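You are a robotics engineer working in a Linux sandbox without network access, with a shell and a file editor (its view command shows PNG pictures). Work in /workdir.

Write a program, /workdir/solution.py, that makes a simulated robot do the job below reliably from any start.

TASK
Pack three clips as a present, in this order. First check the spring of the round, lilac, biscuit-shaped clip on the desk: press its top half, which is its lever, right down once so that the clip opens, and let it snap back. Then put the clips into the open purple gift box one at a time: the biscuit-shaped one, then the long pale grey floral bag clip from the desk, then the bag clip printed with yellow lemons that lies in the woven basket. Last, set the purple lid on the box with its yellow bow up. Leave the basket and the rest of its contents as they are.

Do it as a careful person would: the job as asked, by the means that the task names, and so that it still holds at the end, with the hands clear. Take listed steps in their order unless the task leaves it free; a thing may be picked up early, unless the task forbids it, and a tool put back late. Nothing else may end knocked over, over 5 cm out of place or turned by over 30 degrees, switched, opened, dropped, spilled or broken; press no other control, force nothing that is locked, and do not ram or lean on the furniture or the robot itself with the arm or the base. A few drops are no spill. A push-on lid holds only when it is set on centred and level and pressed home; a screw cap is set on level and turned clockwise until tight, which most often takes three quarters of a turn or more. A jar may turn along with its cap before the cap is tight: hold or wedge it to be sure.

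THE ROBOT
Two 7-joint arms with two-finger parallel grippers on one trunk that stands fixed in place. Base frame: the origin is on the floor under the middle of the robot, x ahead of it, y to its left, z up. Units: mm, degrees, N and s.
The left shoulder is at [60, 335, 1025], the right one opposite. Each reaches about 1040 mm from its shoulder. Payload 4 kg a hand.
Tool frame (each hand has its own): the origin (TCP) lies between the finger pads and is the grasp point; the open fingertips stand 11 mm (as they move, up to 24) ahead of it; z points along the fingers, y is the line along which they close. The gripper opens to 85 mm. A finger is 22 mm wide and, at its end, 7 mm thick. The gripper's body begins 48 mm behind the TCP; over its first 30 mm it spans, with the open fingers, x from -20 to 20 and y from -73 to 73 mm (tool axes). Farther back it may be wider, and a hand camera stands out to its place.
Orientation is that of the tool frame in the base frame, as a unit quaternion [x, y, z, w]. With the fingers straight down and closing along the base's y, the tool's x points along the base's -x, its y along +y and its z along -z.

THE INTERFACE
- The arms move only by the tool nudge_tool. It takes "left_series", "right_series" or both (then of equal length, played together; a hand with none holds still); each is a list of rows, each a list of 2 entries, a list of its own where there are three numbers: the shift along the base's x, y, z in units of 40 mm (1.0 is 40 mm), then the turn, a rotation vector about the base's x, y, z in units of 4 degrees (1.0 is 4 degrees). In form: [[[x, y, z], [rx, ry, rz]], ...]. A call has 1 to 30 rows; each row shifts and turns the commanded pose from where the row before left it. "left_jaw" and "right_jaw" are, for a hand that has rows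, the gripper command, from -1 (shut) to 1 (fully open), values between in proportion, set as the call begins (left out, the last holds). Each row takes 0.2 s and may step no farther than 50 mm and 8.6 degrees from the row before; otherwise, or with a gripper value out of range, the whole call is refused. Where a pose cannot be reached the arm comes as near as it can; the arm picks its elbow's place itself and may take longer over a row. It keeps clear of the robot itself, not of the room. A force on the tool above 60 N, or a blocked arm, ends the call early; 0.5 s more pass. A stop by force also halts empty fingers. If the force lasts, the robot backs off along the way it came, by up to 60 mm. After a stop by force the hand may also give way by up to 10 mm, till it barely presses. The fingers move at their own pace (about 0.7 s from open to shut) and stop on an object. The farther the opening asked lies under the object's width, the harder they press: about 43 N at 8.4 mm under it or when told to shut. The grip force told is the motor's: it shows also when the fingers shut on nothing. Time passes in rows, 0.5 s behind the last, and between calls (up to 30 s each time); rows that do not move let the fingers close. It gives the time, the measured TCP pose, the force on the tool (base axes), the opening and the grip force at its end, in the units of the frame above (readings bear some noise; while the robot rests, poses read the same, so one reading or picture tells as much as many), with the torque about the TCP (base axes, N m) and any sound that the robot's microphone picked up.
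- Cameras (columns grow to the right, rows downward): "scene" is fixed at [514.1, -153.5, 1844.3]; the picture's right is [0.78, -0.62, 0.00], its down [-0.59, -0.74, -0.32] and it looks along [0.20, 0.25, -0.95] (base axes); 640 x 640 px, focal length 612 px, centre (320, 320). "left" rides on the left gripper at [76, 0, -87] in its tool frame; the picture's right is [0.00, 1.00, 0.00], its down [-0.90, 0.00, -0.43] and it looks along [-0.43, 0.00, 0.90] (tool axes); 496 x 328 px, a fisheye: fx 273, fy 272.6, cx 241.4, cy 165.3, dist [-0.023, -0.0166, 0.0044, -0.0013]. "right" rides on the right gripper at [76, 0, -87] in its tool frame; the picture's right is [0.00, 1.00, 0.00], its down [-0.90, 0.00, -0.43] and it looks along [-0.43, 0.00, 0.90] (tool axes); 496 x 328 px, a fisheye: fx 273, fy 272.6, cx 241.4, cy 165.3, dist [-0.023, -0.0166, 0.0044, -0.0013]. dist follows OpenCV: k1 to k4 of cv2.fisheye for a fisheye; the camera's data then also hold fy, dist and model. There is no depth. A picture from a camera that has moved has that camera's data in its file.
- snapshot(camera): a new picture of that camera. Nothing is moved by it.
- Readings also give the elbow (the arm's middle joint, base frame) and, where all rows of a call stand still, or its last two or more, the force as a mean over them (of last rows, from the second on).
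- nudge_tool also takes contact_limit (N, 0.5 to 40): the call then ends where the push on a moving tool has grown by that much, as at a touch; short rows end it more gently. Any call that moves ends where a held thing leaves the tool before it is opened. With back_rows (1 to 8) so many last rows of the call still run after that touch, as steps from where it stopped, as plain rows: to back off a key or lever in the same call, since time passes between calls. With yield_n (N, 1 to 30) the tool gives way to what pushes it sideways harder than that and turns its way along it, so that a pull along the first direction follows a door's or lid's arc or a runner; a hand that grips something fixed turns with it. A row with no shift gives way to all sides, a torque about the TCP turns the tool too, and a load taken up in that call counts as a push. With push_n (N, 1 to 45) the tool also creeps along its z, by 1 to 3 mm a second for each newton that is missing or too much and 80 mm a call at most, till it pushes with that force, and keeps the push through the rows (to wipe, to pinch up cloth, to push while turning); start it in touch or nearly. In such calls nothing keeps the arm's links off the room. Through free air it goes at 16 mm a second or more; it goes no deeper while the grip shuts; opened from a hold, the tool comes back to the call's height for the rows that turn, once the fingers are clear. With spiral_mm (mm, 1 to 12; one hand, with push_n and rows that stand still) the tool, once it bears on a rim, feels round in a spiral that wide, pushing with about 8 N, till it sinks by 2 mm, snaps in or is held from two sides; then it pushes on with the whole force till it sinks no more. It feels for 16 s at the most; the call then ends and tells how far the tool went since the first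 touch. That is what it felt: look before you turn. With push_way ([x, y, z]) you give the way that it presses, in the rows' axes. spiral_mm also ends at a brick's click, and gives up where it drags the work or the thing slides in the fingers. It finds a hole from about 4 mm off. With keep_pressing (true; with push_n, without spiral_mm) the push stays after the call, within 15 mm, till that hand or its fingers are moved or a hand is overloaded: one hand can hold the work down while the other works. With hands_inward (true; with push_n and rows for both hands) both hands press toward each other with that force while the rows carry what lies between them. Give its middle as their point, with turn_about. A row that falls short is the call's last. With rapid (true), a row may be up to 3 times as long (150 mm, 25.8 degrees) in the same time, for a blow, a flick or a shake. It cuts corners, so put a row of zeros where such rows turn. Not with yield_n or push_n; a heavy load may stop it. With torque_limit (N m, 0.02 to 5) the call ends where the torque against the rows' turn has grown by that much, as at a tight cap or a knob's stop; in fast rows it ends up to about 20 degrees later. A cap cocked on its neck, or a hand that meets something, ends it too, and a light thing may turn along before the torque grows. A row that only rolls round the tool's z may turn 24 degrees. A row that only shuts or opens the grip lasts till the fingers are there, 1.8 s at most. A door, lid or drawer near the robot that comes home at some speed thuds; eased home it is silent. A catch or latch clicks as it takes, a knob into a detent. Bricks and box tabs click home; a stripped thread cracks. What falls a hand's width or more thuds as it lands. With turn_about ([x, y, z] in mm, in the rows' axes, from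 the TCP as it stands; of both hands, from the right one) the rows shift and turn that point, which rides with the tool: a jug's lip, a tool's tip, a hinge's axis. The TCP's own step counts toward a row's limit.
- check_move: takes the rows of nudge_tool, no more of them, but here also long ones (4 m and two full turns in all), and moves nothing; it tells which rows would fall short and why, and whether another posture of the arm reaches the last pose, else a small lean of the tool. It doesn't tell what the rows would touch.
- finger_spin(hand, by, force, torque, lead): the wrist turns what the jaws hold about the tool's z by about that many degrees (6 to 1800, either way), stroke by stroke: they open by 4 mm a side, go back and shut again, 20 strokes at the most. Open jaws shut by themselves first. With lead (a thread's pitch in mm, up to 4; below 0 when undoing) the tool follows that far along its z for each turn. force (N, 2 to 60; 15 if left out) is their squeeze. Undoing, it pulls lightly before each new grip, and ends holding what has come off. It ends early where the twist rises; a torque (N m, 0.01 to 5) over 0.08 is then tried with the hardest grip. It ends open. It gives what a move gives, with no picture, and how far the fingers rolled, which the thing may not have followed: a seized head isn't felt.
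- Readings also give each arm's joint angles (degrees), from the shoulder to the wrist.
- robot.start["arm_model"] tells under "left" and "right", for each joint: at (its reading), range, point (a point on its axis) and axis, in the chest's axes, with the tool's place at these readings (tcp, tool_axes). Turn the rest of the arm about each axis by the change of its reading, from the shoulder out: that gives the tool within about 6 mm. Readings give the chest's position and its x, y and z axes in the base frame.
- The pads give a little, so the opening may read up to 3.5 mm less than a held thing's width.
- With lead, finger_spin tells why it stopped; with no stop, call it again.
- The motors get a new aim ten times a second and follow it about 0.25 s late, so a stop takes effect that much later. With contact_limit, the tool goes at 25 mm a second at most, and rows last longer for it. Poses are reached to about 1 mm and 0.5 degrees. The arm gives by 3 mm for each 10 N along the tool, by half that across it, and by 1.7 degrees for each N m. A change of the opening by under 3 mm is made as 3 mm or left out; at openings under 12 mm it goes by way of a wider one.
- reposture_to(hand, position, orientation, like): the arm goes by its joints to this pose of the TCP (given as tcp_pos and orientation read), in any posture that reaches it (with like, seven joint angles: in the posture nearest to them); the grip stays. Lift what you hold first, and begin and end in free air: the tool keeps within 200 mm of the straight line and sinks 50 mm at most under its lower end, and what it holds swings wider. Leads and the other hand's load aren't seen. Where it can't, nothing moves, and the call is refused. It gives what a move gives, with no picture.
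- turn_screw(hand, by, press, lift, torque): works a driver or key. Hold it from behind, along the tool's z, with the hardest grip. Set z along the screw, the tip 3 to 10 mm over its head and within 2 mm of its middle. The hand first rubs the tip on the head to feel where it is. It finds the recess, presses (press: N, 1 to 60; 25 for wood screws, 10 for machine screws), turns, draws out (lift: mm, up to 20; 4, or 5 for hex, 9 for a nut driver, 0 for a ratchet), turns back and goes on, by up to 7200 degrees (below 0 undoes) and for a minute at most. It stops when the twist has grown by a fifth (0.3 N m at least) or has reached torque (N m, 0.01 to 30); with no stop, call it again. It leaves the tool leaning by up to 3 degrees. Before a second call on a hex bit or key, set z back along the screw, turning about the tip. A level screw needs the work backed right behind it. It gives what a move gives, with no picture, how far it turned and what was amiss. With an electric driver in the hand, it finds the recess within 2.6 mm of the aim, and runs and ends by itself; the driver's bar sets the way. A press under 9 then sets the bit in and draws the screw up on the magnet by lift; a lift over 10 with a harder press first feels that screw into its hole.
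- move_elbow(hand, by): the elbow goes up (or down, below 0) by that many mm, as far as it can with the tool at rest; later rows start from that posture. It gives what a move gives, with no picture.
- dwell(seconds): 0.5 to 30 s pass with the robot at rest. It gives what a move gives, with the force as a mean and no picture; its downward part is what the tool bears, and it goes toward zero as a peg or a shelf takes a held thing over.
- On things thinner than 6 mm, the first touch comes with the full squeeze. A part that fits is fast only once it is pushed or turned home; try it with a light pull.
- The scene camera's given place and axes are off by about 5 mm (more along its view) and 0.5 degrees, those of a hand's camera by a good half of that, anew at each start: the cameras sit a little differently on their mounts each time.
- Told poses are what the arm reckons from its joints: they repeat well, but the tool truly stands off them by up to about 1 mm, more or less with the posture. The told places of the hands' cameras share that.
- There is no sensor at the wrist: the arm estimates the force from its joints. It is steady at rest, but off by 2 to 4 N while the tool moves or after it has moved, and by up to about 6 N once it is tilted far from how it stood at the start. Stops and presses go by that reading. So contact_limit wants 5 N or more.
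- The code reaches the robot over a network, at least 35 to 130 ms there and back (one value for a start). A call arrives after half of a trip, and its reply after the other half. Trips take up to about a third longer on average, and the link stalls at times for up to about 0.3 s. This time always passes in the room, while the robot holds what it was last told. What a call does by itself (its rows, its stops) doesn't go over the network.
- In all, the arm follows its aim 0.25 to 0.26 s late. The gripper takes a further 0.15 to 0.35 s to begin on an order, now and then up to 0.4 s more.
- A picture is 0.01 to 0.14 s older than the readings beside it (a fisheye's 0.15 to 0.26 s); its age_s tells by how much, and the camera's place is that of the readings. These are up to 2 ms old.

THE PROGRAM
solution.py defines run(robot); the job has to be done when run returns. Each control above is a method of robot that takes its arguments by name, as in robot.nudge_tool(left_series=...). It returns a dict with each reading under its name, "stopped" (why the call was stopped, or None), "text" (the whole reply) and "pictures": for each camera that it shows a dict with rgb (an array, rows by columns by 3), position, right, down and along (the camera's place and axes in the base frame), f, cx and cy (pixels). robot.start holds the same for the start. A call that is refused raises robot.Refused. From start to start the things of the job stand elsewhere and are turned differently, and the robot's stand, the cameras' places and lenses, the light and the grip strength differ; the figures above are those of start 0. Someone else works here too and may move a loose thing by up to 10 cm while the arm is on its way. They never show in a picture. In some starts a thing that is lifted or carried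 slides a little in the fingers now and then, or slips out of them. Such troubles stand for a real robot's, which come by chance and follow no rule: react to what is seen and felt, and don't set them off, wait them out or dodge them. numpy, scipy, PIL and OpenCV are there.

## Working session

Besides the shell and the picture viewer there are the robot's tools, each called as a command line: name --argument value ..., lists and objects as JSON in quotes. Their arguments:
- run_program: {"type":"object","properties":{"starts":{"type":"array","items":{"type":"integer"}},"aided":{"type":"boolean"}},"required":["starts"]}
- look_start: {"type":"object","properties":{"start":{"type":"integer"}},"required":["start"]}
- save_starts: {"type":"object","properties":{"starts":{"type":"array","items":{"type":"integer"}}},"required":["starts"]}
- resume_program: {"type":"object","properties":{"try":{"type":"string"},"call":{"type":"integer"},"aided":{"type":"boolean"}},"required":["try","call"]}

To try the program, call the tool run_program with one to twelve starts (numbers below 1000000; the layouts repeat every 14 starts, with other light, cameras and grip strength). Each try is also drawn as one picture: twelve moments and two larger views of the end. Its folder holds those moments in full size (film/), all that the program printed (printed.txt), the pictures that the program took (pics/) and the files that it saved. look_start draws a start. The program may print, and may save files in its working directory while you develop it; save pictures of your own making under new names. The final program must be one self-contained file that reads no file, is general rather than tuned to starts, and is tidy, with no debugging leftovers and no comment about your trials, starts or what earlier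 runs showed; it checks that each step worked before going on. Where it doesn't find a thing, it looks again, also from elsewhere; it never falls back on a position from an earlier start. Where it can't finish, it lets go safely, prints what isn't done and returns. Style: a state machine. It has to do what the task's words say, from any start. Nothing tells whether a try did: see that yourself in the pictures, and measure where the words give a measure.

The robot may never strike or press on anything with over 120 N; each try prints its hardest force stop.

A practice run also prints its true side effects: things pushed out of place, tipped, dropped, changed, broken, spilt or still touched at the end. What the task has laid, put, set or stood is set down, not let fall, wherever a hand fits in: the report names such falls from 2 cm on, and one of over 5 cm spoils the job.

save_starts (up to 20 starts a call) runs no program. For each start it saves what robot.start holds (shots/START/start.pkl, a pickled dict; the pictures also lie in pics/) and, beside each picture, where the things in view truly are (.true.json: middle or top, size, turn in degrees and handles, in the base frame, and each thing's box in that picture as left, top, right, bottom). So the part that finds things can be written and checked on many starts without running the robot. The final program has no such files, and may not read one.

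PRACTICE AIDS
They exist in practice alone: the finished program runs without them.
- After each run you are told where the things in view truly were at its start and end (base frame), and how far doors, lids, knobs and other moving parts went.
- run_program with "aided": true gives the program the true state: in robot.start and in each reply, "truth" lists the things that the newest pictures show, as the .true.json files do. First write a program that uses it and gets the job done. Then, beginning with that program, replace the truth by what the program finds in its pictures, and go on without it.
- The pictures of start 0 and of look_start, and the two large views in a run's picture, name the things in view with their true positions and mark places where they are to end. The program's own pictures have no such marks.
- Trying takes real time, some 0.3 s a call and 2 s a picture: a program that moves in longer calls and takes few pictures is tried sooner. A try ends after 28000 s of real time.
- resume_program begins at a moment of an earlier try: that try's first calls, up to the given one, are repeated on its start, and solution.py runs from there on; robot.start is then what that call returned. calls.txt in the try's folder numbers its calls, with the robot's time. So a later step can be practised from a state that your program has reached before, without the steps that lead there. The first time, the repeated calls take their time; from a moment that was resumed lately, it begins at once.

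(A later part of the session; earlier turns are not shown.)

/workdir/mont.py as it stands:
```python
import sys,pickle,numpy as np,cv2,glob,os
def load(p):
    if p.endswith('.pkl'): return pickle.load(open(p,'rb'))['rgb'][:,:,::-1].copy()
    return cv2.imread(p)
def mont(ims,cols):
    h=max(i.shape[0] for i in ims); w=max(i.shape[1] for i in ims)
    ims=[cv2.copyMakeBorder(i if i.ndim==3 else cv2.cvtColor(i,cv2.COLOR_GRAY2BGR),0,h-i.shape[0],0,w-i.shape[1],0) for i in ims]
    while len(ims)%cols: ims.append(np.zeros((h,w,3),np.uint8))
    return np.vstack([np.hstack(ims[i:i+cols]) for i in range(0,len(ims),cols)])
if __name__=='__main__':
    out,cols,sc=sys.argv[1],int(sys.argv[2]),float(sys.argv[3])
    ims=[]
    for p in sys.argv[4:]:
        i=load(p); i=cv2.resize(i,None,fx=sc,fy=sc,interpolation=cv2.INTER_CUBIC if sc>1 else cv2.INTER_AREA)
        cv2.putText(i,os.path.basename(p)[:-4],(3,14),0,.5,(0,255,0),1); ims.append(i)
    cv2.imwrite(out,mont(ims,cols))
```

```bash
cd /workdir && cat src/e_vision.py
```

```text
# ---------------------------------------------------------------- vision

# Cues weigh the relative steps of red, green and blue across an edge, inside against outside.
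LIGHT = np.array([1.0, 1.0, 1.0]) / 3
PURPLE = np.array([0.3, -1.0, 0.7])
COOL = np.array([-1.0, 0.55, 0.45])
YELLOW = np.array([0.5, 0.5, -1.0])
DARK_LEVEL = 10.0


@dataclass(eq=False)
class Edge:
    """A line on a thing, in the thing's frame, with the colour step that shows it."""
    points: np.ndarray
    normals: np.ndarray
    cue: np.ndarray
    facing: int = 0     # seen only while its side faces the camera (1) or is turned away (-1)
    glare: float = 0    # how much a step to a brighter inside counts in place of the cue


def polyline(corners, step, cue, height, facing=0, glare=0):
    """An edge through corners that run anticlockwise round the inside."""
    corners = np.asarray(corners, float)
    along = np.r_[0, np.cumsum(np.linalg.norm(np.diff(corners, axis=0), axis=1))]
    marks = np.linspace(0, along[-1], round(along[-1] / step) + 1)
    ends = np.c_[np.interp(marks, along, corners[:, 0]), np.interp(marks, along, corners[:, 1])]
    middles, runs = (ends[1:] + ends[:-1]) / 2, np.diff(ends, axis=0)
    points = np.c_[middles, height(middles[:, 0]) if callable(height) else [height] * len(runs)]
    return Edge(points, direction(bearing(runs) - 90), cue, facing, glare)


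def lines(segments, *style):
    parts = [polyline(segment, *style) for segment in segments]
    return replace(parts[0], points=np.vstack([part.points for part in parts]),
                   normals=np.vstack([part.normals for part in parts]))


def square(half, corner):
    side = np.array([(half, corner - half, 0), (half, half - corner, 0)])
    return [(side @ turn_z(angle).T)[:, :2] for angle in (0, 90, 180, 270)]


def circle(radius):
    return radius * direction(np.arange(0, 361, 5.0))[:, :2]


def mirrored(half):
    """A closed outline from its half on the +y side, given from -x to +x."""
    return np.vstack([half[::-1], half[1:] * [1, -1]])


def bag_clip(outline_cue, hole_cue):
    hole = np.array([(8, 0), (10.5, 3), (16, 5.4), (21, 6.5), (25, 5), (27.3, 2.5), (28, 0)])
    return [polyline(mirrored(CLIP_SIDE), 3, outline_cue, lambda x: clip_top(GREY, x) - 2),
            polyline(mirrored(hole), 3, hole_cue, lambda x: clip_top(GREY, x) - 3)]


RIBBON = [[(side * RIBBON_HALF, side * near), (side * RIBBON_HALF, side * far)]
          for side in (1, -1) for near, far in ((-63, -16), (16, 63))]
LEMON_SPOTS = [(-32.5, -1), (-29, -4), (-29, 8.5), (-22.5, -11), (-19, 11.5), (-14.5, 4),
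               (-14.5, -5), (-8, 0), (-5.5, 10), (-4, -2.5), (2, -10.5), (4, 13), (8.5, -14),
               (22, -14), (29, -12), (35.5, 1.5)]
EDGES = {
    BOX: [lines(square(64.1, 3), 4, 1.5 * LIGHT - 4 * PURPLE, BOX_HEIGHT)],
    LID: [lines(square(68.5, 8), 4, 3 * PURPLE, LID_HEIGHT - 1, -1, 2),
          lines(RIBBON, 4, -2.5 * PURPLE, LID_HEIGHT),
          lines(square(LID_HALF, 8), 4, 3 * PURPLE, 0.5, 1)],
    BISCUIT: [polyline(circle(21.2), 2.5, 2.5 * LIGHT + 4 * PURPLE,
                       lambda x: clip_top(BISCUIT, x) - 1)],
    GREY: bag_clip(3 * LIGHT + 4 * COOL, -3 * LIGHT),
    LEMON: bag_clip(8 * COOL, -3 * LIGHT) + [lines([circle(2.4) + spot for spot in LEMON_SPOTS], 2.5,
                                                   3 * YELLOW, lambda x: clip_top(LEMON, x) - 1)],
    LEVER: [polyline(circle(21.0), 2, 2.5 * LIGHT + 2 * PURPLE, 0.0)],
    BASKET: [polyline(circle(BASKET_RADIUS), 12, -6 * COOL + LIGHT, BASKET_RIM - 12)],
}
SYMMETRY = {BOX: 90, LID: 180}
MAP_CELL = {BOX: 3.0, LID: 3.0, BASKET: 6.0, BISCUIT: 1.5, GREY: 1.5, LEMON: 1.5}
MOUNT_ERROR = (2.0, 2.0, 3.5, 0.2, 0.2, 0.25)


class Mount:
    """What is known about how far a camera sits off its told place."""

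    def __init__(self):
        self.offset = np.zeros(6)
        self.information = np.diag(1 / np.square(MOUNT_ERROR))


class View:
    """A picture with its camera."""

    def __init__(self, picture, mount):
        axes = np.column_stack([picture['right'], picture['down'], picture['along']])
        self.told = Pose(np.array(picture['position'], float), Rotation.from_matrix(axes).as_matrix())
        self.mount = mount
        self.focal = np.array([picture['f'], picture.get('fy', picture['f'])], float)
        self.centre = np.array([picture['cx'], picture['cy']], float)
        self.lens = picture['dist'] if picture.get('model') == 'fisheye' else None
        self.rgb = cv2.GaussianBlur(picture['rgb'].astype(np.float32), (0, 0), 0.6) + DARK_LEVEL
        self.free = np.zeros(self.rgb.shape[:2], np.uint8)
        self.free[3:-3, 3:-3] = 1

    @property
    def camera(self):
        return self.told.nudged(self.mount.offset)

    def project(self, points, camera=None):
        local = (camera or self.camera).local(points)
        if self.lens is None:
            return self.centre + self.focal * local[..., :2] / np.maximum(local[..., 2:], 1)
        radius = np.linalg.norm(local[..., :2], axis=-1, keepdims=True) + 1e-9
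        angle = np.minimum(np.arctan2(radius, local[..., 2:]), 1.4)
        bent = angle * np.polyval([*self.lens[::-1], 1], angle ** 2)
        return self.centre + self.focal * local[..., :2] * bent / radius

    def sample(self, image, pixels):
        flat = pixels.reshape(len(pixels), -1, 2).astype(np.float32)
        values = cv2.remap(image, flat[..., 0], flat[..., 1], cv2.INTER_LINEAR,
                           borderMode=cv2.BORDER_CONSTANT if image is self.free
                           else cv2.BORDER_REPLICATE)
        return values.reshape(pixels.shape[:-1] + image.shape[2:])

    def hide(self, points, margin=4):
        """Leaves out what lies behind the hull of the points."""
        hull = cv2.convexHull(np.round(self.project(points)).astype(np.int32))
        cv2.fillConvexPoly(self.free, hull, 0)
        cv2.polylines(self.free, [hull], True, 0, 2 * margin)

    def hide_fingers(self, tool, gap):
        half, tip = gap / 2, fingertip(gap)
        pad = [(FINGER_HALF, y, z) for y in (half, half + FINGER_THICK) for z in (tip, tip - 38)]
        back = [(7, half + FINGER_THICK + 7, tip - 20), (7, half + 25, tip - 40), (7, half, tip - 40)]
        link = [(19, half - 3, tip - 40), (19, half + 22, tip - 38), (19, 8, -82), (19, 40, -82)]
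        crank = [(14, half + 10, tip - 38), (14, half + 30, tip - 42),
                 (14, 66 + gap * 0.1, -62 - gap * 0.3), (14, 40, -90)]
        for part in (pad, pad[2:] + back, link, crank):
            for side in (1, -1):
                corners = np.array(part, float) * [1, side, 1]
                self.hide(tool.apply(np.vstack([corners, corners * [-1, 1, 1]])))


@dataclass(eq=False)
class Sighting:
    pose: Pose
    score: float    # how clearly the edges show, up to 1
    seen: float     # the share of the edges that was in view

    @property
    def clarity(self):
        return self.score * min(1.0, self.seen / 0.6)


def trace(view, camera, edges, pose, reach):
    """Finds each visible edge point in the picture, within `reach` pixels along its normal."""
    points = pose.apply(np.vstack([edge.points for edge in edges]))
    normals = np.vstack([edge.normals for edge in edges]) @ pose.axes.T
    counts = [len(edge.points) for edge in edges]
    cues = np.repeat([edge.cue for edge in edges], counts, axis=0)
    facing, glare = np.repeat([(edge.facing, edge.glare) for edge in edges], counts, axis=0).T
    toward = camera.at - points
    turned = (toward * normals).sum(1) / np.linalg.norm(toward, axis=1)
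    shown = (facing == 0) | (facing * turned > 0.02)
    pixels = view.project(points, camera)
    slopes = np.stack([view.project(points + step, camera) - pixels for step in np.eye(3)], -1)
    tangent = np.einsum('nij,nj->ni', slopes, np.cross(pose.axes[:, 2], normals))
    tangent /= np.linalg.norm(tangent, axis=1, keepdims=True) + 1e-9
    across = tangent[:, ::-1] * [1, -1]
    across *= np.sign(np.einsum('ni,nij,nj->n', across, slopes, normals))[:, None]
    offsets = np.arange(-reach - 2, reach + 2.1, 0.5)
    spots = pixels[:, None] + offsets[:, None] * across[:, None]
    profile = sum(view.sample(view.rgb, spots + side * tangent[:, None]) for side in (-1, 0, 1))
    steps = (profile[:, :-6] - profile[:, 6:]) / profile.mean(1, keepdims=True)
    response = np.maximum(np.einsum('ntc,nc->nt', steps, cues), steps @ LIGHT * glare[:, None])
    response *= view.sample(view.free, spots[:, 3:-3])
    offsets, index = offsets[3:-3], np.arange(len(points))
    peak = 1 + np.argmax((response * (1 - 0.4 * (offsets / reach) ** 2))[:, 1:-1], axis=1)
    before, top, after = (response[index, peak + k] for k in (-1, 0, 1))
    fraction = np.clip((after - before) / np.maximum(2 * top - before - after, 1e-6) / 2, -1, 1)
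    usable = shown & (view.sample(view.free, pixels[:, None])[:, 0] > 0)
    strength = np.tanh(np.maximum(top, 0))
    gradient = np.einsum('ni,nij->nj', across, slopes)
    found = (points, gradient, offsets[peak] + fraction / 2, strength)
    return [values[usable] for values in found], usable.sum() / max(shown.sum(), 1)


def leverage(frame, points, gradient):
    """How the edge points move in the picture as a frame is nudged."""
    torque = np.cross(points - frame.at, gradient) * math.pi / 180
    return np.hstack([gradient @ frame.axes, torque @ frame.axes])


# How far a pose may leave its first guess: x, y and z, then the turns about them.
LYING = (30, 30, 0.3, 0.1, 0.1, 30)
ARM_ERROR = (0.5, 0.5, 0.5, 0.08, 0.08, 0.08)


def fit(name, pose, views, freedom=LYING, reaches=(9, 6, 4, 3, 2, 2), calibrate=False):
    """Moves a thing's edges onto those in the views, and with `calibrate` the camera too."""
    mount = views[0].mount
    spread = np.r_[freedom, [1e-3] * 6, ARM_ERROR * len(views)]
    prior = np.diag(1 / spread ** 2)
    if calibrate:
        prior[6:12, 6:12] = mount.information
    state = np.zeros((2 + len(views), 6))
    for reach in reaches:
        moved = pose.nudged(state[0])
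        matrix, pull = prior.copy(), -prior @ state.ravel()
        evidence, shares = [], []
        for index, view in enumerate(views):
            camera = view.camera.nudged(state[1] + state[2 + index])
            (points, gradient, miss, strength), share = trace(view, camera, EDGES[name], moved, reach)
            rows = np.zeros((len(points),) + state.shape)
            rows[:, 0] = leverage(moved, points, gradient)
            rows[:, 1] = rows[:, 2 + index] = -leverage(camera, points, gradient)
            rows = rows.reshape(len(points), state.size)
            weight = strength ** 2 / (1 + (miss / (0.4 * reach)) ** 2)
            matrix += rows.T @ (rows * weight[:, None])
            pull += rows.T @ (weight * miss)
            evidence += list(strength * np.exp(-(miss / 1.5) ** 2 / 2))
            shares.append(share)
        state += np.linalg.solve(matrix, pull).reshape(state.shape)
    sighting = Sighting(pose.nudged(state[0]), float(np.mean(evidence or [0])), max(shares))
    if calibrate and sighting.score > 0.5:
        mount.offset = mount.offset + state[1]
        mount.information = np.linalg.inv(np.linalg.inv(matrix)[6:12, 6:12])
    return sighting


def edge_map(view, edge, xs, ys, floor):
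    """An edge's cue as a field of saturating gradients, seen from straight above."""
    plane = np.stack(np.broadcast_arrays(xs, ys[:, None], floor + edge.points[:, 2].mean()), -1)
    pixels = view.project(plane)
    rgb = cv2.GaussianBlur(view.sample(view.rgb, pixels), (0, 0), 1.0)
    level = cv2.GaussianBlur(rgb, (0, 0), 2.0)
    field = np.stack([(np.gradient(rgb, axis=axis) / level) @ (-3 * edge.cue) for axis in (1, 0)], -1)
    size = np.linalg.norm(field, axis=-1, keepdims=True)
    return (field * view.sample(view.free, pixels)[..., None] / (size + 0.5)).astype(np.float32)


def search(name, view, area, floor=DESK_Z, count=5):
    """The level poses within an area at which a thing's edges match best."""
    cell, edges = MAP_CELL[name], [edge for edge in EDGES[name] if edge.facing <= 0]
    radius = max(np.linalg.norm(edge.points[:, :2], axis=1).max() for edge in edges)
    rim = math.ceil(radius / cell) + 1
    xs, ys = (np.arange(low - rim * cell, high + (rim + 1) * cell, cell) for low, high in area)
    field = np.dstack([edge_map(view, edge, xs, ys, floor) for edge in edges])
    yaws = [0] if name in (BISCUIT, BASKET) else np.arange(0, SYMMETRY.get(name, 360), 360 / rim / 2)
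    best = np.full((len(ys) - 2 * rim, len(xs) - 2 * rim), -1, np.float32)
    best_yaw = np.zeros_like(best)
    for yaw in yaws:
        axes, kernel = turn_z(float(yaw)), np.zeros((2 * rim + 1,) * 2 + (len(edges), 2), np.float32)
        for index, edge in enumerate(edges):
            x, y, _ = np.round(edge.points @ axes.T / cell).astype(int).T + rim
            np.add.at(kernel, (y, x, index), (edge.normals @ axes.T)[:, :2])
        kernel = kernel.reshape(2 * rim + 1, 2 * rim + 1, -1) / sum(len(e.points) for e in edges)
        match = cv2.matchTemplate(field, kernel, cv2.TM_CCORR)
        best_yaw[match > best] = yaw
        best = np.maximum(best, match)
    found = []
    for _ in range(count):
        _, score, _, (x, y) = cv2.minMaxLoc(best)
        if score < 0.1:
            break
        found.append(Sighting(Pose.flat(xs[x + rim], ys[y + rim], floor, best_yaw[y, x]), score, 1))
        cv2.circle(best, (x, y), rim // 2, -1, -1)
    return found


# The clarity from which a sighting is taken for the thing itself.
SURE = {BOX: 0.48, LID: 0.48, BISCUIT: 0.55, GREY: 0.58, LEMON: 0.45}
FALLEN = (30, 30, 12, 12, 12, 30)


def find(name, view, guess, span, freedom=LYING):
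    """The clearest sighting of a thing at its guessed pose, or else within `span` of it."""
    area = [(middle - span, middle + span) for middle in guess.at[:2]]
    starts = [found.pose for found in search(name, view, area, guess.at[2], 3)]
    if name == BISCUIT:
        starts = [Pose(start.at, guess.axes) for start in starts]
        freedom = freedom[:3] + (0.1, 0.1, 0.1)
    if name == LID:
        starts += [start.nudged([0, 0, 0, 0, 0, 90]) for start in starts]
    stayed, *moved = [fit(name, start, [view], freedom, (5, 4, 3, 2, 2)) for start in [guess] + starts]
    moved = [sighting for sighting in moved if sighting.clarity > stayed.clarity + 0.08
             and (name != BISCUIT or has_plain_face(view, sighting.pose))]
    best = max(moved, key=lambda sighting: sighting.clarity, default=stayed)
    return replace(best, pose=turned_like(best.pose, guess, SYMMETRY.get(name, 360)))


def lever_of(views, biscuit):
    """The biscuit clip's top half as a free disc, and the bearing in which it rises."""
    start = Pose(biscuit.at + UP * LEVER_RESTING, np.eye(3))
    disc = fit(LEVER, start, views, (5, 5, 1.5, 12, 12, 0.01), (6, 4, 3, 2, 2, 2))
    return disc, float(bearing(-disc.pose.axes[:, 2]))


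def lever_stayed_up(before, after, biscuit):
    """Whether two pictures show clearly that the lever's raised end has not come down."""
    discs = [lever_of([view], biscuit)[0] for view in (before, after)]
    slopes = [-math.degrees(disc.pose.axes[:, 2] @ biscuit.axes[:, 0]) for disc in discs]
    return min(disc.clarity for disc in discs) > 0.4 and slopes[0] - slopes[1] < 3


def patch(view, pose, half, height):
    """Points a millimetre apart on a square over a pose, their log colours and if they show."""
    span = np.arange(-half, half + 1.0)
    points = pose.apply(np.stack(np.broadcast_arrays(span, span[:, None], height), -1))
    pixels = view.project(points)
    return points, np.log(view.sample(view.rgb, pixels)), view.sample(view.free, pixels) > 0


def blur(image, sigma):
    return cv2.GaussianBlur(image.astype(np.float32), (0, 0), sigma)


def has_plain_face(view, pose):
    """Tells the biscuit clip from rings and from printed round things."""
    _, colours, shown = patch(view, pose, 12, LEVER_RESTING)
    face = colours[shown]
    return len(face) > 100 and np.std(face @ LIGHT) < 0.2 and -0.01 < np.median(face @ PURPLE) < 0.14


def shows_in_box(name, view, box):
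    """Looks for a clip's own marks on the box's floor: lilac, fine print or yellow spots."""
    points, colours, shown = patch(view, box, 58, 14.0)
    eye = view.camera.at
    at_rim = eye + (points - eye) * (eye[2] - box.at[2] - BOX_HEIGHT) / (eye[2] - points[..., 2:])
    shown &= np.abs(box.local(at_rim)[..., :2]).max(-1) < BOX_INNER - 4
    if shown.mean() < 0.3:
        return False
    purple, yellow, light = blur(colours @ PURPLE, 1.5), colours @ YELLOW, colours @ LIGHT
    lilac = purple - np.median(purple[shown]) > 0.07
    if name == BISCUIT:
        return np.sum(lilac & shown) > 400
    if name == LEMON:
        return np.sum((blur(yellow, 1) - blur(yellow, 4) > 0.2) & shown) > 40
    dy, dx = np.gradient(blur(light, 1) - blur(light, 2.5))
    xx, yy, xy = blur(dx * dx, 3), blur(dy * dy, 3), blur(dx * dy, 3)
    speckle = np.sqrt(np.maximum((xx + yy) / 2 - np.hypot((xx - yy) / 2, xy), 0))
    return np.percentile(speckle[shown & (blur(lilac, 4) < 0.05)], 96) > 0.015
```

```bash
cd /workdir && cat src/f_eyes.py src/d_arms.py
```

```text
# ---------------------------------------------------------------- finding things

VIEW_HEIGHT = {BOX: 280.0, LID: 270.0, BISCUIT: 240.0, GREY: 240.0, LEMON: 240.0}
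SWEEP = [(x, y) for x in (520, 780) for y in (-480, -240, 0, 240)]
STRAY = 130.0   # how far from its last known place a thing is looked for in a picture


class Eyes:
    """Takes the pictures, and keeps the latest known pose of each thing outside the box."""

    def __init__(self, robot, arms):
        self.robot, self.arms = robot, arms
        self.mounts = {camera: Mount() for camera in HANDS + ('scene',)}
        self.known = {}

    def others(self, name):
        return {other: pose for other, pose in self.known.items() if other != name}

    def within(self, name, pose, margin=0.0):
        """Whether a pose is over the basket, the box or the lid."""
        if name not in self.known:
            return False
        x, y, _ = self.known[name].local(pose.at)
        if name == BASKET:
            return math.hypot(x, y) < BASKET_RADIUS + margin
        return max(abs(x), abs(y)) < SIZE[name][0] + margin

    def grounded(self, name, pose):
        """The level pose on whatever lies under it."""
        z = DESK_Z
        if name in CLIPS and self.within(BASKET, pose):
            z += BASKET_FLOOR
        elif name in CLIPS and self.within(LID, pose):
            z += LID_HEIGHT
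        elif name == LID and self.within(BOX, pose, LID_HALF):
            z += LID_SEAT
        return pose.level().at_height(z)

    def snap(self, camera, name=None):
        """A picture without the fingers and, when it is of a clip, without the box."""
        view = View(self.robot.snapshot(camera=camera)['pictures'][camera], self.mounts[camera])
        if camera in HANDS:
            view.hide_fingers(self.arms.pose(camera), self.arms.gap(camera))
        if name in CLIPS and self.within(BOX, self.known[name], 150):
            view.hide(self.known[BOX].apply(block(BOX)))
        return view

    def look(self, hand, eye, target, name=None, swing=None):
        """A picture of a place from an empty hand, or None if the hand cannot take it."""
        tool = plan_view(hand, self.arms.pose(hand), eye, target, self.known, swing)
        if tool is None:
            return None
        self.arms.call(hand)
        self.arms.travel(hand, tool, gap=FULL_GAP)
        return self.snap(hand, name)

    def look_down(self, name, pose, first_hand=None):
        """A picture from straight above, by the given hand or else by the nearer."""
        def effort(hand):
            return (np.linalg.norm(pose.at - SHOULDER[hand]) - 120 * (hand == self.arms.working)
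                    - 1000 * (hand == first_hand))

        for hand in sorted(HANDS, key=effort):
            view = self.look(hand, pose.at + UP * VIEW_HEIGHT[name], pose.at, name)
            if view:
                return view
        return None

    def candidates(self, name, view):
        """Where the scene camera may have a thing, the likeliest first."""
        ranked = []
        for found in search(name, view, DESK_AREA):
            sighting = fit(name, found.pose, [view], reaches=(3, 2, 2))
            misplaced = name not in (BASKET, LEMON) and self.within(BASKET, found.pose)
            rank = found.score + sighting.score * sighting.seen - misplaced
            ranked.append((rank, self.grounded(name, sighting.pose)))
        return [pose for _, pose in sorted(ranked, key=lambda entry: -entry[0])]

    def survey(self):
        self.arms.park(*HANDS)
        view = self.snap('scene')
        for name in (BASKET, LID, BOX) + CLIPS:
            for pose in self.candidates(name, view)[:1]:
                self.known[name] = pose

    def guesses(self, name):
        """Places to look for a thing: where it was, where the scene camera has it, everywhere."""
        if name in self.known:
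            yield self.grounded(name, self.known[name])
        self.arms.park(*HANDS)
        yield from self.candidates(name, self.snap('scene'))[:3]
        for x, y in SWEEP:
            yield self.grounded(name, Pose.flat(x, y, DESK_Z, 0))

    def recognise(self, name, view, guess):
        """The pose of a thing near a guess, or None; a lid by the box may lie on it or lean."""
        if name == LID and self.within(BOX, guess, STRAY):
            sighting = max((find(LID, view, guess.at_height(DESK_Z + height), STRAY, FALLEN)
                            for height in (0, LID_SEAT / 2, LID_SEAT, BOX_HEIGHT)),
                           key=lambda sighting: sighting.clarity)
            if sighting.pose.at[2] < DESK_Z + 10 and sighting.pose.tilt < 4:
                sighting = fit(LID, sighting.pose.level().at_height(DESK_Z), [view])
            return sighting.pose if sighting.clarity >= SURE[LID] else None
        sighting = find(name, view, guess, STRAY)
        return self.grounded(name, sighting.pose) if sighting.clarity >= SURE[name] else None

    def locate(self, name, first_hand=None):
        """Measures a thing from straight above; gives that picture, or None if it is nowhere."""
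        for guess in self.guesses(name):
            for _ in range(3):
                self.known[name] = guess
                view = self.look_down(name, guess, first_hand)
                pose = view and self.recognise(name, view, guess)
                if not pose:
                    break
                if pose.distance(guess) < 30 and (name == LID or pose.at[2] == guess.at[2]):
                    self.known[name] = pose
                    return view
                guess = self.grounded(name, pose)
        self.known.pop(name, None)
        return None

    def confirm(self, name, view):
        """Trims a thing's known pose by a closer picture; it is a setback if it has left."""
        pose = self.known[name]
        sighting = find(name, view, pose, STRAY)
        if sighting.pose.distance(pose) > 6 and sighting.clarity >= SURE[name] - 0.1:
            self.known[name] = sighting.pose
            raise Setback(f'the {name} has been moved')
        if sighting.seen > 0.3 and sighting.score < 0.3:
            raise Setback(f'the {name} is no longer where it was')
        if sighting.seen > 0.3 and sighting.score > 0.45 and sighting.pose.distance(pose) <= 6:
            self.known[name] = sighting.pose
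        return self.known[name]

    def calibrate(self, hand):
        """Learns how a hand's camera sits from three pictures of the box's rim."""
        views = []
        for swing, height in ((-80, 190), (0, 150), (80, 190)):
            rim = self.known[BOX].at + UP * BOX_HEIGHT
            view = self.look(hand, rim + UP * height, rim, swing=swing)
            if view:
                views.append(view)
                pose = self.recognise(BOX, view, self.known[BOX])
                if not pose or pose.distance(self.known[BOX]) > 12:
                    raise Setback(f'the {BOX} has been moved')
        if views:
            box = fit(BOX, self.known[BOX], views, reaches=(12, 9, 6, 4, 3, 2, 2, 2), calibrate=True)
            if any(fit(BOX, box.pose, [view]).pose.distance(box.pose) > 2.5 for view in views):
                self.mounts[hand] = Mount()
                raise Setback(f'the pictures of the {BOX} disagree')
            self.known[BOX] = box.pose

    def find_lever(self):
        """Turns the biscuit clip's pose to its lever's raised end; tells whether that shows."""
        hand, biscuit, views = self.arms.working, self.known[BISCUIT], []
        outward = bearing(biscuit.at - SHOULDER[hand])
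        for side in (-45, 45, 125, -125, 0, 180):
            eye = biscuit.at + UP * 185 + 140 * direction(outward + side)
            if sight_cost(eye, biscuit.at, self.others(BISCUIT)) > 0:
                continue
            view = self.look(hand, eye, biscuit.at + UP * LEVER_RESTING, BISCUIT)
            if not view:
                continue
            self.confirm(BISCUIT, view)
            views.append(view)
            disc, tail = lever_of(views, biscuit)
            self.known[BISCUIT] = Pose.flat(*biscuit.at, tail)
            if len(views) > 1 and disc.score > 0.6 and disc.pose.tilt > 3.5:
                return True
        return False

    def snap_past(self, hand, name, held):
        """A picture without the thing in the hand."""
        view = self.snap(hand)
        view.hide((self.arms.pose(hand) @ held).apply(block(name)))
        return view

    def box_has_stayed(self, views, tolerance):
        """Looks for the box past a held thing, and follows it if it has been moved."""
        before = self.known[BOX]
        rough = max((find(BOX, view, before, STRAY) for view in views),
                    key=lambda sighting: sighting.clarity)
        sighting = fit(BOX, rough.pose, views)
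        if sighting.score < 0.42 or sighting.seen < 0.2:
            return False
        stayed = (sighting.pose.distance(before) < tolerance
                  and abs(wrap(sighting.pose.yaw - before.yaw)) < tolerance * 0.6)
        if not stayed:
            self.known[BOX] = sighting.pose
        return stayed

# ---------------------------------------------------------------- motion

class Setback(Exception):
    """A step did not go as planned, and may be tried again."""


class Arms:
    """Moves the two hands along paths that stay in reach, and keeps their latest readings."""

    def __init__(self, robot):
        self.robot = robot
        self.reading = robot.start
        self.working = HANDS[0]

    def pose(self, hand):
        axes = Rotation.from_quat(self.reading[hand + '_orientation']).as_matrix()
        return Pose(np.array(self.reading[hand + '_tcp_pos'], float), axes)

    def gap(self, hand):
        return float(self.reading[hand + '_finger_gap'])

    def squeezes(self, hand):
        return self.reading[hand + '_grasp_force'] > 5

    def heard_something(self):
        return 'heard:' in self.reading['text']

    def upward_force(self, hand):
        return float(self.reading[hand + '_contact_force'][2])

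    def path(self, hand, goals):
        """Poses a row apart through the goals; the wrist never turns through its limit."""
        start = self.pose(hand)
        joint = self.reading[hand + '_joint angles'][6] * (-1 if hand == 'left' else 1)

        def coordinates(pose, near):
            heading, lean = split_lean(pose.axes)
            radial = bearing(pose.at - SHOULDER[hand])
            return np.r_[pose.at, lean, radial + near + wrap(heading - radial - near)]

        poses, here = [start], coordinates(start, joint)
        for goal in goals:
            there = coordinates(goal, 0)
            count = math.ceil(max(np.linalg.norm((there - here)[:3]) / ROW_MM,
                                  np.linalg.norm((there - here)[3:]) / ROW_DEGREES, 1))
            for point in np.linspace(here, there, count + 1)[1:]:
                axes = turn(point[3:6]) @ tool_axes(point[6])
                poses.append(lean_into_reach(hand, Pose(point[:3], axes)))
            here = there
        return poses

    @staticmethod
    def rows(poses):
        rows = []
        for before, after in zip(poses, poses[1:]):
            shift, swing = after.at - before.at, rotation_vector(after.axes @ before.axes.T)
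            count = math.ceil(max(np.linalg.norm(shift) / 49, np.linalg.norm(swing) / 8.5, 1))
            rows += [[(shift / count / 40).tolist(), (swing / count / 4).tolist()]] * count
        return rows

    def send(self, series, gaps=None, rest=1, **options):
        """Plays rows for one or both hands; gives the reason if the robot ended them early."""
        still = [[0.0] * 3, [0.0] * 3]
        length = max(map(len, series.values())) + rest
        series = {hand: rows + [still] * (length - len(rows)) for hand, rows in series.items()}
        for hand, gap in (gaps or {}).items():
            options[hand + '_jaw'] = float(np.clip(2 * gap / FULL_GAP - 1, -1, 1))
        for first in range(0, length, ROWS_PER_CALL):
            part = {hand + '_series': rows[first:first + ROWS_PER_CALL]
                    for hand, rows in series.items()}
            self.reading = self.robot.nudge_tool(**part, **options)
            if self.reading['stopped']:
                return str(self.reading['stopped'])
        return None

    def move(self, hand, *goals, gap=None):
        """Goes through free air."""
        poses = self.path(hand, goals)
        stop = self.send({hand: self.rows(poses)}, None if gap is None else {hand: gap})
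        if stop:
            raise Setback(f'the {hand} hand was stopped: {stop}')
        if np.linalg.norm(self.pose(hand).at - poses[-1].at) > 3:
            self.send({hand: self.rows([self.pose(hand), poses[-1]])})
        if np.linalg.norm(self.pose(hand).at - poses[-1].at) > 8:
            raise Setback(f'the {hand} hand fell short')

    def waypoints(self, hand, goal, height):
        """Straight up, across above all things, and straight down to the goal."""
        start = self.pose(hand)
        points = [start.at_height(height)] if start.at[2] < height - 3 else []
        if goal.at[2] < height - 3:
            points.append(goal.at_height(height))
        return points + [goal]

    def travel(self, hand, goal, gap=None, height=TRAVEL_Z):
        self.move(hand, *self.waypoints(hand, goal, height), gap=gap)

    def rise(self, hand, height=TRAVEL_Z):
        if self.pose(hand).at[2] < height - 3:
            self.move(hand, self.pose(hand).at_height(height))

    def feel_to(self, hand, goal, limit=TOUCH):
        """Goes slowly until the goal or a touch; gives the height that is left."""
        stop = self.send({hand: self.rows(self.path(hand, [goal]))}, contact_limit=limit)
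        left = float(self.pose(hand).at[2] - goal.at[2])
        return left, stop

    def shift(self, hand, by, rest=1, **options):
        """Moves the aim by a vector, also while the hand bears on something."""
        start = self.pose(hand)
        return self.send({hand: self.rows([start, start.shifted(by)])}, rest=rest, **options)

    def settle(self, hand, goal, tolerance=0.8, tries=4):
        """Trims the pose in free air until it is read at the goal."""
        for _ in range(tries):
            now = self.pose(hand)
            off = np.linalg.norm(rotation_vector(goal.axes @ now.axes.T))
            if np.linalg.norm(now.at - goal.at) < tolerance and off < tolerance * 0.6:
                return
            self.send({hand: self.rows([now, goal])})

    def set_gap(self, hand, gap):
        self.send({hand: []}, {hand: gap}, rest=6)

    def let_go(self, hand):
        """Opens just enough to be free of a thing, and rises clear of it."""
        self.set_gap(hand, self.gap(hand) + 9)
        self.move(hand, self.pose(hand).shifted(UP * NEAR))
        self.rise(hand)

    def park(self, *hands):
        """Takes empty hands out of each other's way and out of the scene camera's view."""
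        series = {}
        for hand in hands:
            place = Pose(SHOULDER[hand] * [0, 1.25, 0] + [400, 0, 1030], tool_axes(0.0))
            if np.linalg.norm(self.pose(hand).at - place.at) > 20:
                series[hand] = self.rows(self.path(hand, self.waypoints(hand, place, TRAVEL_Z)))
        if series and self.send(series):
            raise Setback('a hand was stopped on the way back')
        for hand in hands:
            self.straighten(hand)

    def call(self, hand):
        """Gives the desk to one hand."""
        self.park(*(other for other in HANDS if other != hand))
        self.working = hand

    def straighten(self, hand):
        """Gives a parked arm its usual posture, far from the ends of its joints."""
        if np.abs(np.subtract(self.reading[hand + '_joint angles'], PARKED_JOINTS)).max() > 45:
            try:
                self.reading = self.robot.reposture_to(
                    hand=hand, position=self.reading[hand + '_tcp_pos'],
                    orientation=self.reading[hand + '_orientation'], like=PARKED_JOINTS)
            except self.robot.Refused as refusal:
                print(f'The {hand} arm keeps its posture: {refusal}')
```

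```bash
cd /workdir && cat src/g_job.py; cat rp.py mk.sh dev_spy.py
```

```text
# ---------------------------------------------------------------- the job

class State(Enum):
    SURVEY = auto()
    CALIBRATE = auto()
    FIND = auto()
    PRESS = auto()
    PICK = auto()
    STOW = auto()
    CAP = auto()
    CHECK = auto()
    SET_DOWN = auto()
    RECOVER = auto()
    RETREAT = auto()
    END = auto()


STEPS = {LEVER: f"press the {BISCUIT}'s lever", **{clip: f'put the {clip} in the box' for clip in CLIPS},
         LID: 'set the lid on the box'}
MOST_SETBACKS = 14      # in one step
HARDEST_PRESS = 42.0
# Offsets in the box's frame at which a lid that catches on the rim is tried.
LID_PROBES = [(0, 0), (0, 0), (0, -2.5), (0, 2.5), (2.5, 0), (-2.5, 0), (2.5, -2.5), (-2.5, 2.5),
              (-2.5, -2.5), (2.5, 2.5)]


class Job:
    """The state machine: each state is a method that returns the next state."""

    def __init__(self, robot):
        self.robot = robot
        self.arms = Arms(robot)
        self.eyes = Eyes(robot, self.arms)
        self.known = self.eyes.known
        self.todo = list(STEPS)
        self.uncalibrated = list(reversed(HANDS))
        self.packed = {}        # the clips in the box, in the box's frame
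        self.vacated = []       # places on the desk that things were taken from
        self.turned = None      # the biscuit clip's pose when its lever was last measured
        self.grasp = None       # while a thing is held
        self.left_hand_at = None    # the thing's pose when it was let go or lost
        self.failed_grasps = []
        self.setbacks = self.setbacks_holding = self.catches = 0

    def run(self):
        state = State.SURVEY
        while state is not State.END:
            try:
                state = getattr(self, state.name.lower())()
            except (Setback, self.robot.Refused) as setback:
                print(f'Setback in {state.name}: {setback}')
                self.setbacks += 1
                if state is State.RETREAT:
                    break
                state = State.RECOVER if self.setbacks <= MOST_SETBACKS else State.RETREAT
        for step in self.todo:
            print(f'Not done: {STEPS[step]}')

    @property
    def thing(self):
        return BISCUIT if self.todo[0] == LEVER else self.todo[0]

    @property
    def carry_height(self):
        return LID_TRAVEL_Z if self.thing == LID else TRAVEL_Z

    def packed_poses(self):
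        return {name: self.known[BOX] @ pose for name, pose in self.packed.items()}

    def step_done(self):
        print(f'Done: {STEPS[self.todo.pop(0)]}')
        self.left_hand_at, self.failed_grasps, self.setbacks = None, [], 0
        return State.FIND if self.todo else State.RETREAT

    def locate(self, name, first_hand=None):
        view = self.eyes.locate(name, first_hand)
        if not view:
            raise Setback(f'the {name} is nowhere to be seen')
        return view

    def descend(self, hand, goal, slack=3.0):
        left, stop = self.arms.feel_to(hand, goal)
        if self.grasp:
            self.require_hold()
        if left > slack:
            raise Setback(f'the {hand} hand met something {left:.0f} mm early: {stop}')

    def require_hold(self):
        if not self.arms.squeezes(self.grasp.hand):
            raise Setback(f'the {self.thing} has slipped out')

    def note_release(self):
        pose = self.arms.pose(self.grasp.hand) @ self.grasp.held
        self.left_hand_at = self.known[self.thing] = pose
        self.grasp = None

    def release(self):
        hand = self.grasp.hand
        self.note_release()
        self.arms.let_go(hand)

    def survey(self):
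        self.eyes.survey()
        return State.CALIBRATE

    def calibrate(self):
        self.locate(BOX, self.uncalibrated[0])
        while self.uncalibrated:
            self.eyes.calibrate(self.uncalibrated[0])
            self.uncalibrated.pop(0)
        return State.FIND

    def find(self):
        name = self.thing
        if BOX not in self.known:
            self.locate(BOX)
        view = self.eyes.locate(name)
        if not view:
            if name in CLIPS and self.left_hand_at and self.eyes.within(BOX, self.left_hand_at):
                return self.clip_is_packed(self.left_hand_at)
            raise Setback(f'the {name} is nowhere to be seen')
        if name == LID and self.lid_is_on():
            return self.step_done()
        if name == LID and not self.eyes.within(BOX, self.known[LID], LID_HALF):
            self.locate(BOX, self.arms.working)
        if name in CLIPS and self.eyes.within(BASKET, self.known[name]):
            self.known[BASKET] = fit(BASKET, self.known[BASKET], [view], (10, 10, 0.3, 0.1, 0.1, 0.1),
                                     (20, 14, 9, 6, 4, 4)).pose
        if name == BISCUIT:
            if self.turned and self.turned.distance(self.known[BISCUIT]) < 4:
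                self.known[BISCUIT] = Pose(self.known[BISCUIT].at, self.turned.axes)
            elif self.eyes.find_lever():
                self.turned = self.known[BISCUIT]
            elif self.todo[0] == LEVER:
                raise Setback("the lever's raised end does not show")
        return State.PRESS if self.todo[0] == LEVER else State.PICK

    def press(self):
        biscuit = self.known[BISCUIT]
        plan = plan_press(biscuit, self.eyes.others(BISCUIT))
        if not plan:
            raise Setback('the lever is out of reach')
        hand, tool = plan
        on_lever = biscuit.inverse() @ tool
        self.arms.call(hand)
        self.arms.travel(hand, tool.at_height(TRAVEL_Z), gap=0)
        tool = self.eyes.confirm(BISCUIT, self.eyes.snap(hand, BISCUIT)) @ on_lever
        self.descend(hand, tool.shifted(UP * 14))
        self.arms.settle(hand, tool.shifted(UP * 14))
        before = self.eyes.snap(hand, BISCUIT)
        biscuit = self.eyes.confirm(BISCUIT, before)
        height, heard = self.push_down(hand, tool)
        after = self.eyes.snap(hand, BISCUIT)
        self.arms.shift(hand, UP * 40)
        self.arms.rise(hand)
        if abs(height) > 3:
            raise Setback(f"the fingers ended {height:+.1f} mm from the lever's lowest place")
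        if not heard and lever_stayed_up(before, after, biscuit):
            self.turned = None
            raise Setback('the clip did not open')
        return self.step_done()

    def push_down(self, hand, tool):
        """Presses until the lever is on its stop; gives the height there and if it was heard."""
        rest, height, heard = self.arms.upward_force(hand), np.inf, False
        for step in [16] + [3] * 8:
            self.arms.shift(hand, -UP * step, rest=2)
            heard |= self.arms.heard_something()
            before, height = height, self.arms.pose(hand).at[2] - tool.at[2]
            on_stop = before - height < 0.7 and height < 1.5
            if on_stop or height < -4 or self.arms.upward_force(hand) - rest > HARDEST_PRESS:
                break
        return height, heard

    def pick(self):
        name, pose = self.thing, self.known[self.thing]
        grasp = plan_transfer(name, pose, self.eyes.others(name), self.known[BOX],
                              self.packed_poses(), self.failed_grasps)
        if not grasp:
            raise Setback(f'no hand can take the {name}')
        hand, on_thing = grasp.hand, pose.inverse() @ grasp.tool
        hover = max(TRAVEL_Z, grasp.tool.at[2] + 2 * NEAR)
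        self.arms.call(hand)
        self.arms.travel(hand, grasp.tool.at_height(hover), gap=grasp.gap, height=hover)
        tool = self.eyes.confirm(name, self.eyes.snap(hand, name)) @ on_thing
        self.failed_grasps.append(tool)
        self.descend(hand, tool.shifted(UP * NEAR))
        tool = self.eyes.confirm(name, self.eyes.snap(hand, name)) @ on_thing
        self.arms.settle(hand, tool.shifted(UP * NEAR))
        self.descend(hand, tool, slack=20 if self.left_hand_at else 5)
        self.arms.set_gap(hand, grasp.width - 8)
        if not self.arms.squeezes(hand) or abs(self.arms.gap(hand) - grasp.width) > 7:
            raise Setback(f'the fingers did not close on the {name}')
        self.failed_grasps.pop()
        self.grasp, self.left_hand_at, self.setbacks_holding = replace(grasp, tool=tool), None, 0
        if pose.at[2] < DESK_Z + 2:
            self.vacated.append(pose)
        del self.known[name]
        self.arms.move(hand, tool.shifted(UP * NEAR))
        self.arms.rise(hand, self.carry_height)
        self.require_hold()
        return State.CAP if name == LID else State.STOW

    def stow(self):
        name, hand, held = self.thing, self.grasp.hand, self.grasp.held
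        placement = plan_stowing(name, hand, held, self.grasp.width, self.known[BOX],
                                 self.packed_poses())
        if not placement:
            return State.SET_DOWN
        self.arms.travel(hand, placement.tool.at_height(TRAVEL_Z + 10))
        if not self.eyes.box_has_stayed([self.eyes.snap_past(hand, name, held)], 4):
            self.arms.rise(hand, TRAVEL_Z + 100)
            self.eyes.box_has_stayed([self.eyes.snap_past(hand, name, held)], 4)
            raise Setback(f'the {BOX} is not where it was')
        self.descend(hand, placement.tool, slack=25)
        if not self.eyes.box_has_stayed([self.eyes.snap_past(hand, name, held)], 15):
            raise Setback(f'the {BOX} is not round the hand')
        self.release()
        return State.CHECK

    def cap(self):
        hand, box = self.grasp.hand, self.known[BOX]
        placement = plan_capping(hand, self.grasp.held, box)
        if not placement:
            return State.SET_DOWN
        if not self.eyes.box_has_stayed(self.views_past_lid(placement.tool), 4):
            self.catches = 0
            raise Setback(f'the {BOX} is not where it was')
        over = UP * (LID_HEIGHT + 6)
        self.arms.travel(hand, placement.tool.shifted(over), height=LID_TRAVEL_Z)
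        self.arms.settle(hand, placement.tool.shifted(over), 0.5)
        tool = self.arms.pose(hand)
        lid = fit(LID, tool @ self.grasp.held, [self.eyes.snap(hand)], (6, 6, 4, 5, 5, 6),
                  (20, 14, 9, 6, 4, 3, 2, 2))
        if lid.score > 0.4:
            self.grasp.held = tool.inverse() @ lid.pose
        probe = LID_PROBES[self.catches % len(LID_PROBES)]
        seated = turned_like(box, lid.pose, 90).nudged([0, 0, LID_SEAT, 0, 0, 0])
        tool = seated.shifted(box.axes[:, :2] @ probe) @ self.grasp.held.inverse()
        self.arms.move(hand, tool.shifted(over))
        self.arms.settle(hand, tool.shifted(over), 0.5)
        left, touched = self.arms.feel_to(hand, tool.shifted(-UP * 6), 10)
        self.require_hold()
        if left > 13 or not touched:
            self.catches += 1
            raise Setback('the lid caught on the rim' if touched else 'the lid met no box')
        self.release()
        return State.CHECK

    def views_past_lid(self, tool):
        """Pictures of the box from both sides, since the lid hides what lies under the hand."""
        hand, views = self.grasp.hand, []
        side = 200 * tool.axes[:, 1] * np.sign(tool.axes[:, 1] @ (self.arms.pose(hand).at - tool.at))
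        for goal in (tool.shifted(side), tool.shifted(-side)):
            goal = goal.at_height(LID_TRAVEL_Z + 25)
            if least_clearance((goal @ self.grasp.held).apply(block(LID)), self.known) > 20:
                self.arms.travel(hand, goal, height=LID_TRAVEL_Z)
                views.append(self.eyes.snap_past(hand, LID, self.grasp.held))
        return views

    def check(self):
        """Sees whether a thing that has left the hand is in its place."""
        name, guess = self.thing, self.left_hand_at
        if name == LID:
            return State.FIND
        self.known.pop(name, None)
        view = self.locate(BOX, self.arms.working)
        box = self.known[BOX]
        if self.eyes.within(BOX, guess, STRAY) and shows_in_box(name, view, box):
            lying = guess.level().at_height(box.at[2] + BOX_FLOOR + 4)
            sighting = find(name, view, lying, 70, (30, 30, 4, 8, 8, 30))
            clear = sighting.clarity > 0.42 and self.eyes.within(BOX, sighting.pose)
            return self.clip_is_packed(sighting.pose if clear else guess)
        self.known[name] = guess
        return State.FIND

    def clip_is_packed(self, pose):
        box = self.known[BOX]
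        height = np.clip(pose.at[2] - box.at[2] - 4, BOX_FLOOR, BOX_FLOOR + 6 * len(self.packed))
        self.packed[self.thing] = box.inverse() @ pose.level().at_height(box.at[2] + height)
        return self.step_done()

    def lid_is_on(self):
        lid, box = self.known[LID], self.known[BOX]
        return (lid.distance(box) < 8 and abs(lid.at[2] - box.at[2] - LID_SEAT) < 8 and lid.tilt < 4
                and abs(wrap(lid.yaw - box.yaw, 90)) < 5)

    def set_down(self):
        """Lays the held thing on the desk, to be taken anew by either hand."""
        hand = self.grasp.hand
        spots = self.vacated[-1:] if self.thing == LID else self.vacated
        placement = plan_setting_down(self.thing, hand, self.grasp.held, spots, self.known)
        tool = placement.tool if placement else self.grasp.tool
        self.arms.travel(hand, tool.shifted(UP * 2 * NEAR), height=self.carry_height)
        self.arms.feel_to(hand, tool)
        self.release()
        return State.CHECK

    def recover(self):
        hand = self.arms.working
        if self.grasp and self.arms.squeezes(hand):
            self.arms.rise(hand, self.carry_height)
            self.setbacks_holding += 1
            if self.thing == LID:
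                return State.CAP
            return State.STOW if self.setbacks_holding < 4 else State.SET_DOWN
        if self.grasp:
            self.note_release()
        if self.arms.pose(hand).at[2] < TRAVEL_Z - 3 or self.arms.squeezes(hand):
            self.arms.let_go(hand)
        if self.uncalibrated:
            return State.CALIBRATE if self.known else State.SURVEY
        return State.CHECK if self.left_hand_at else State.FIND

    def retreat(self):
        if self.grasp and self.arms.squeezes(self.grasp.hand):
            self.set_down()
        elif self.todo:
            self.arms.let_go(self.arms.working)
        self.arms.park(*HANDS)
        return State.END


def run(robot):
    Job(robot).run()
import pickle,sys,cv2,numpy as np,re,glob
from mont import mont
def load(run):
    out=[]
    with open(f'/workdir/runs/{run}/replay.pkl','rb') as f:
        while True:
            try: out.append(pickle.load(f))
            except EOFError: return out
def snaps(run): return [None]+[list(r['pictures'].values())[0] for k,r in load(run) if k=='snapshot']
def img(p,label,sc=1,gain=True):
    i=p['rgb'][:,:,::-1].astype(float)
    if gain: i=255*np.clip(i/max(np.percentile(i,99.5),1),0,1)**0.8
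    i=cv2.resize(i.astype(np.uint8),None,fx=sc,fy=sc,interpolation=cv2.INTER_CUBIC); cv2.putText(i,label,(3,14),0,.5,(0,255,0)); return i
if __name__=='__main__':
    ims=[]
    for a in sys.argv[3:]:
        run,ns=a.split(':'); run=glob.glob(f'/workdir/runs/*_start{run}')[-1].split('/')[-1]; P=snaps(run)
        for n in ns.split(','): ims.append(img(P[int(n)],run[9:]+':'+n,float(sys.argv[2])))
    cv2.imwrite('tmp/rp.png',mont(ims,int(sys.argv[1])))
#!/bin/bash
# mk.sh [pure]
if [ "$1" = pure ]; then cat src/*.py > solution.py; else cat src/*.py dev_spy.py > solution.py; fi
python -c "import ast;ast.parse(open('solution.py').read())"; wc -l solution.py


import pickle as _pk, traceback as _tb
class Spy:
    def __init__(s,robot):
        s.r=robot; s.start=robot.start; s.Refused=robot.Refused; s.log=[robot.start]; s.n=0; s.f=open('replay.pkl','wb'); s.keep('start',robot.start)
    def keep(s,k,rep):
        _pk.dump((k,{a:b for a,b in rep.items()}),s.f); s.f.flush(); return rep
    def nudge_tool(s,**kw):
        rep=s.keep('nudge_tool',s.r.nudge_tool(**kw))
        for h in HANDS:
            if h+'_series' in kw:
                extra=[x for x in rep['text'].split('\n') if not x.startswith(('left_','right_','chest','clock')) and 'joints allow' not in x]
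                hd,l=split_lean(Rotation.from_quat(rep[h+'_orientation']).as_matrix())
                print(f"    {rep['clock']} {h[0]} n{len(kw[h+'_series'])} {rep[h+'_tcp_pos']} h{hd:.0f} l{np.linalg.norm(l):.0f} F{rep[h+'_contact_force']} g{rep[h+'_finger_gap']}/{rep[h+'_grasp_force']} q{np.round(rep[h+'_joint angles']).astype(int).tolist()[3:]}",'CL' if 'contact_limit' in kw else '',extra or '')
        return rep
    def reposture_to(s,**kw):
        print('    REPOSTURE'); return s.keep('reposture_to',s.r.reposture_to(**kw))
    def snapshot(s,camera):
        s.n+=1; print('    snap',s.n,camera); return s.keep('snapshot',s.r.snapshot(camera=camera))
def _p(p): return '(%.1f %.1f %.1f y%.1f t%.1f)'%(*p.at,p.yaw,p.tilt)
def _wrap():
    g=globals()
    f0=g['find']
    def find(name,view,guess,span,*a):
        s=f0(name,view,guess,span,*a); print('      find',name,_p(s.pose),'d%.1f %.2f/%.2f'%(s.pose.distance(guess),s.score,s.seen)); return s
    g['find']=find
    f1=g['lever_of']
    def lever_of(v,b):
        d,t=f1(v,b); print('      lever',len(v),'tail %.0f tilt %.1f %.2f/%.2f'%(t,d.pose.tilt,d.score,d.seen)); return d,t
    g['lever_of']=lever_of
    f2=g['fit']
    def fit(name,pose,views,*a,**k):
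        s=f2(name,pose,views,*a,**k)
        import sys
        who=sys._getframe(1).f_code.co_name
        if who in('cap','calibrate','box_has_stayed','recognise') or name==BASKET and who=='find': print('      fit',who,name,_p(s.pose),'d%.1f %.2f/%.2f'%(s.pose.distance(pose),s.score,s.seen))
        return s
    g['fit']=fit
    f3=g['plan_transfer']
    def plan_transfer(name,pose,*a):
        r=f3(name,pose,*a)
        if r:
            hd,l=split_lean(r.tool.axes); print('      grasp',r.hand,r.tool.at.round(1),'rel',round(wrap(hd-pose.yaw)),'lean',(turn_z(-hd)@l).round(),'gap',r.gap,'cost',round(r.cost,1))
        return r
    g['plan_transfer']=plan_transfer
    for st in State:
        n=st.name.lower()
        if hasattr(Job,n):
            def mk(m,n):
                def w(self):
                    print(n.upper(),self.todo[:1]); r=m(self)
                    if n=='survey': print({k:_p(v) for k,v in self.known.items()})
                    return r
                return w
            setattr(Job,n,mk(getattr(Job,n),n))
_wrap()
def run(robot):
    import io,sys,contextlib
    buf=io.StringIO()
    try:
        with contextlib.redirect_stdout(buf): Job(Spy(robot)).run()
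    except Exception: buf.write('CRASH '+_tb.format_exc())
    open('log.txt','w').write(buf.getvalue())
    print('\n'.join(l[:150] for l in buf.getvalue().split('\n') if l.startswith(('Setback','Not done','CRASH'))), 'steps done:',buf.getvalue().count('Done:'))
```

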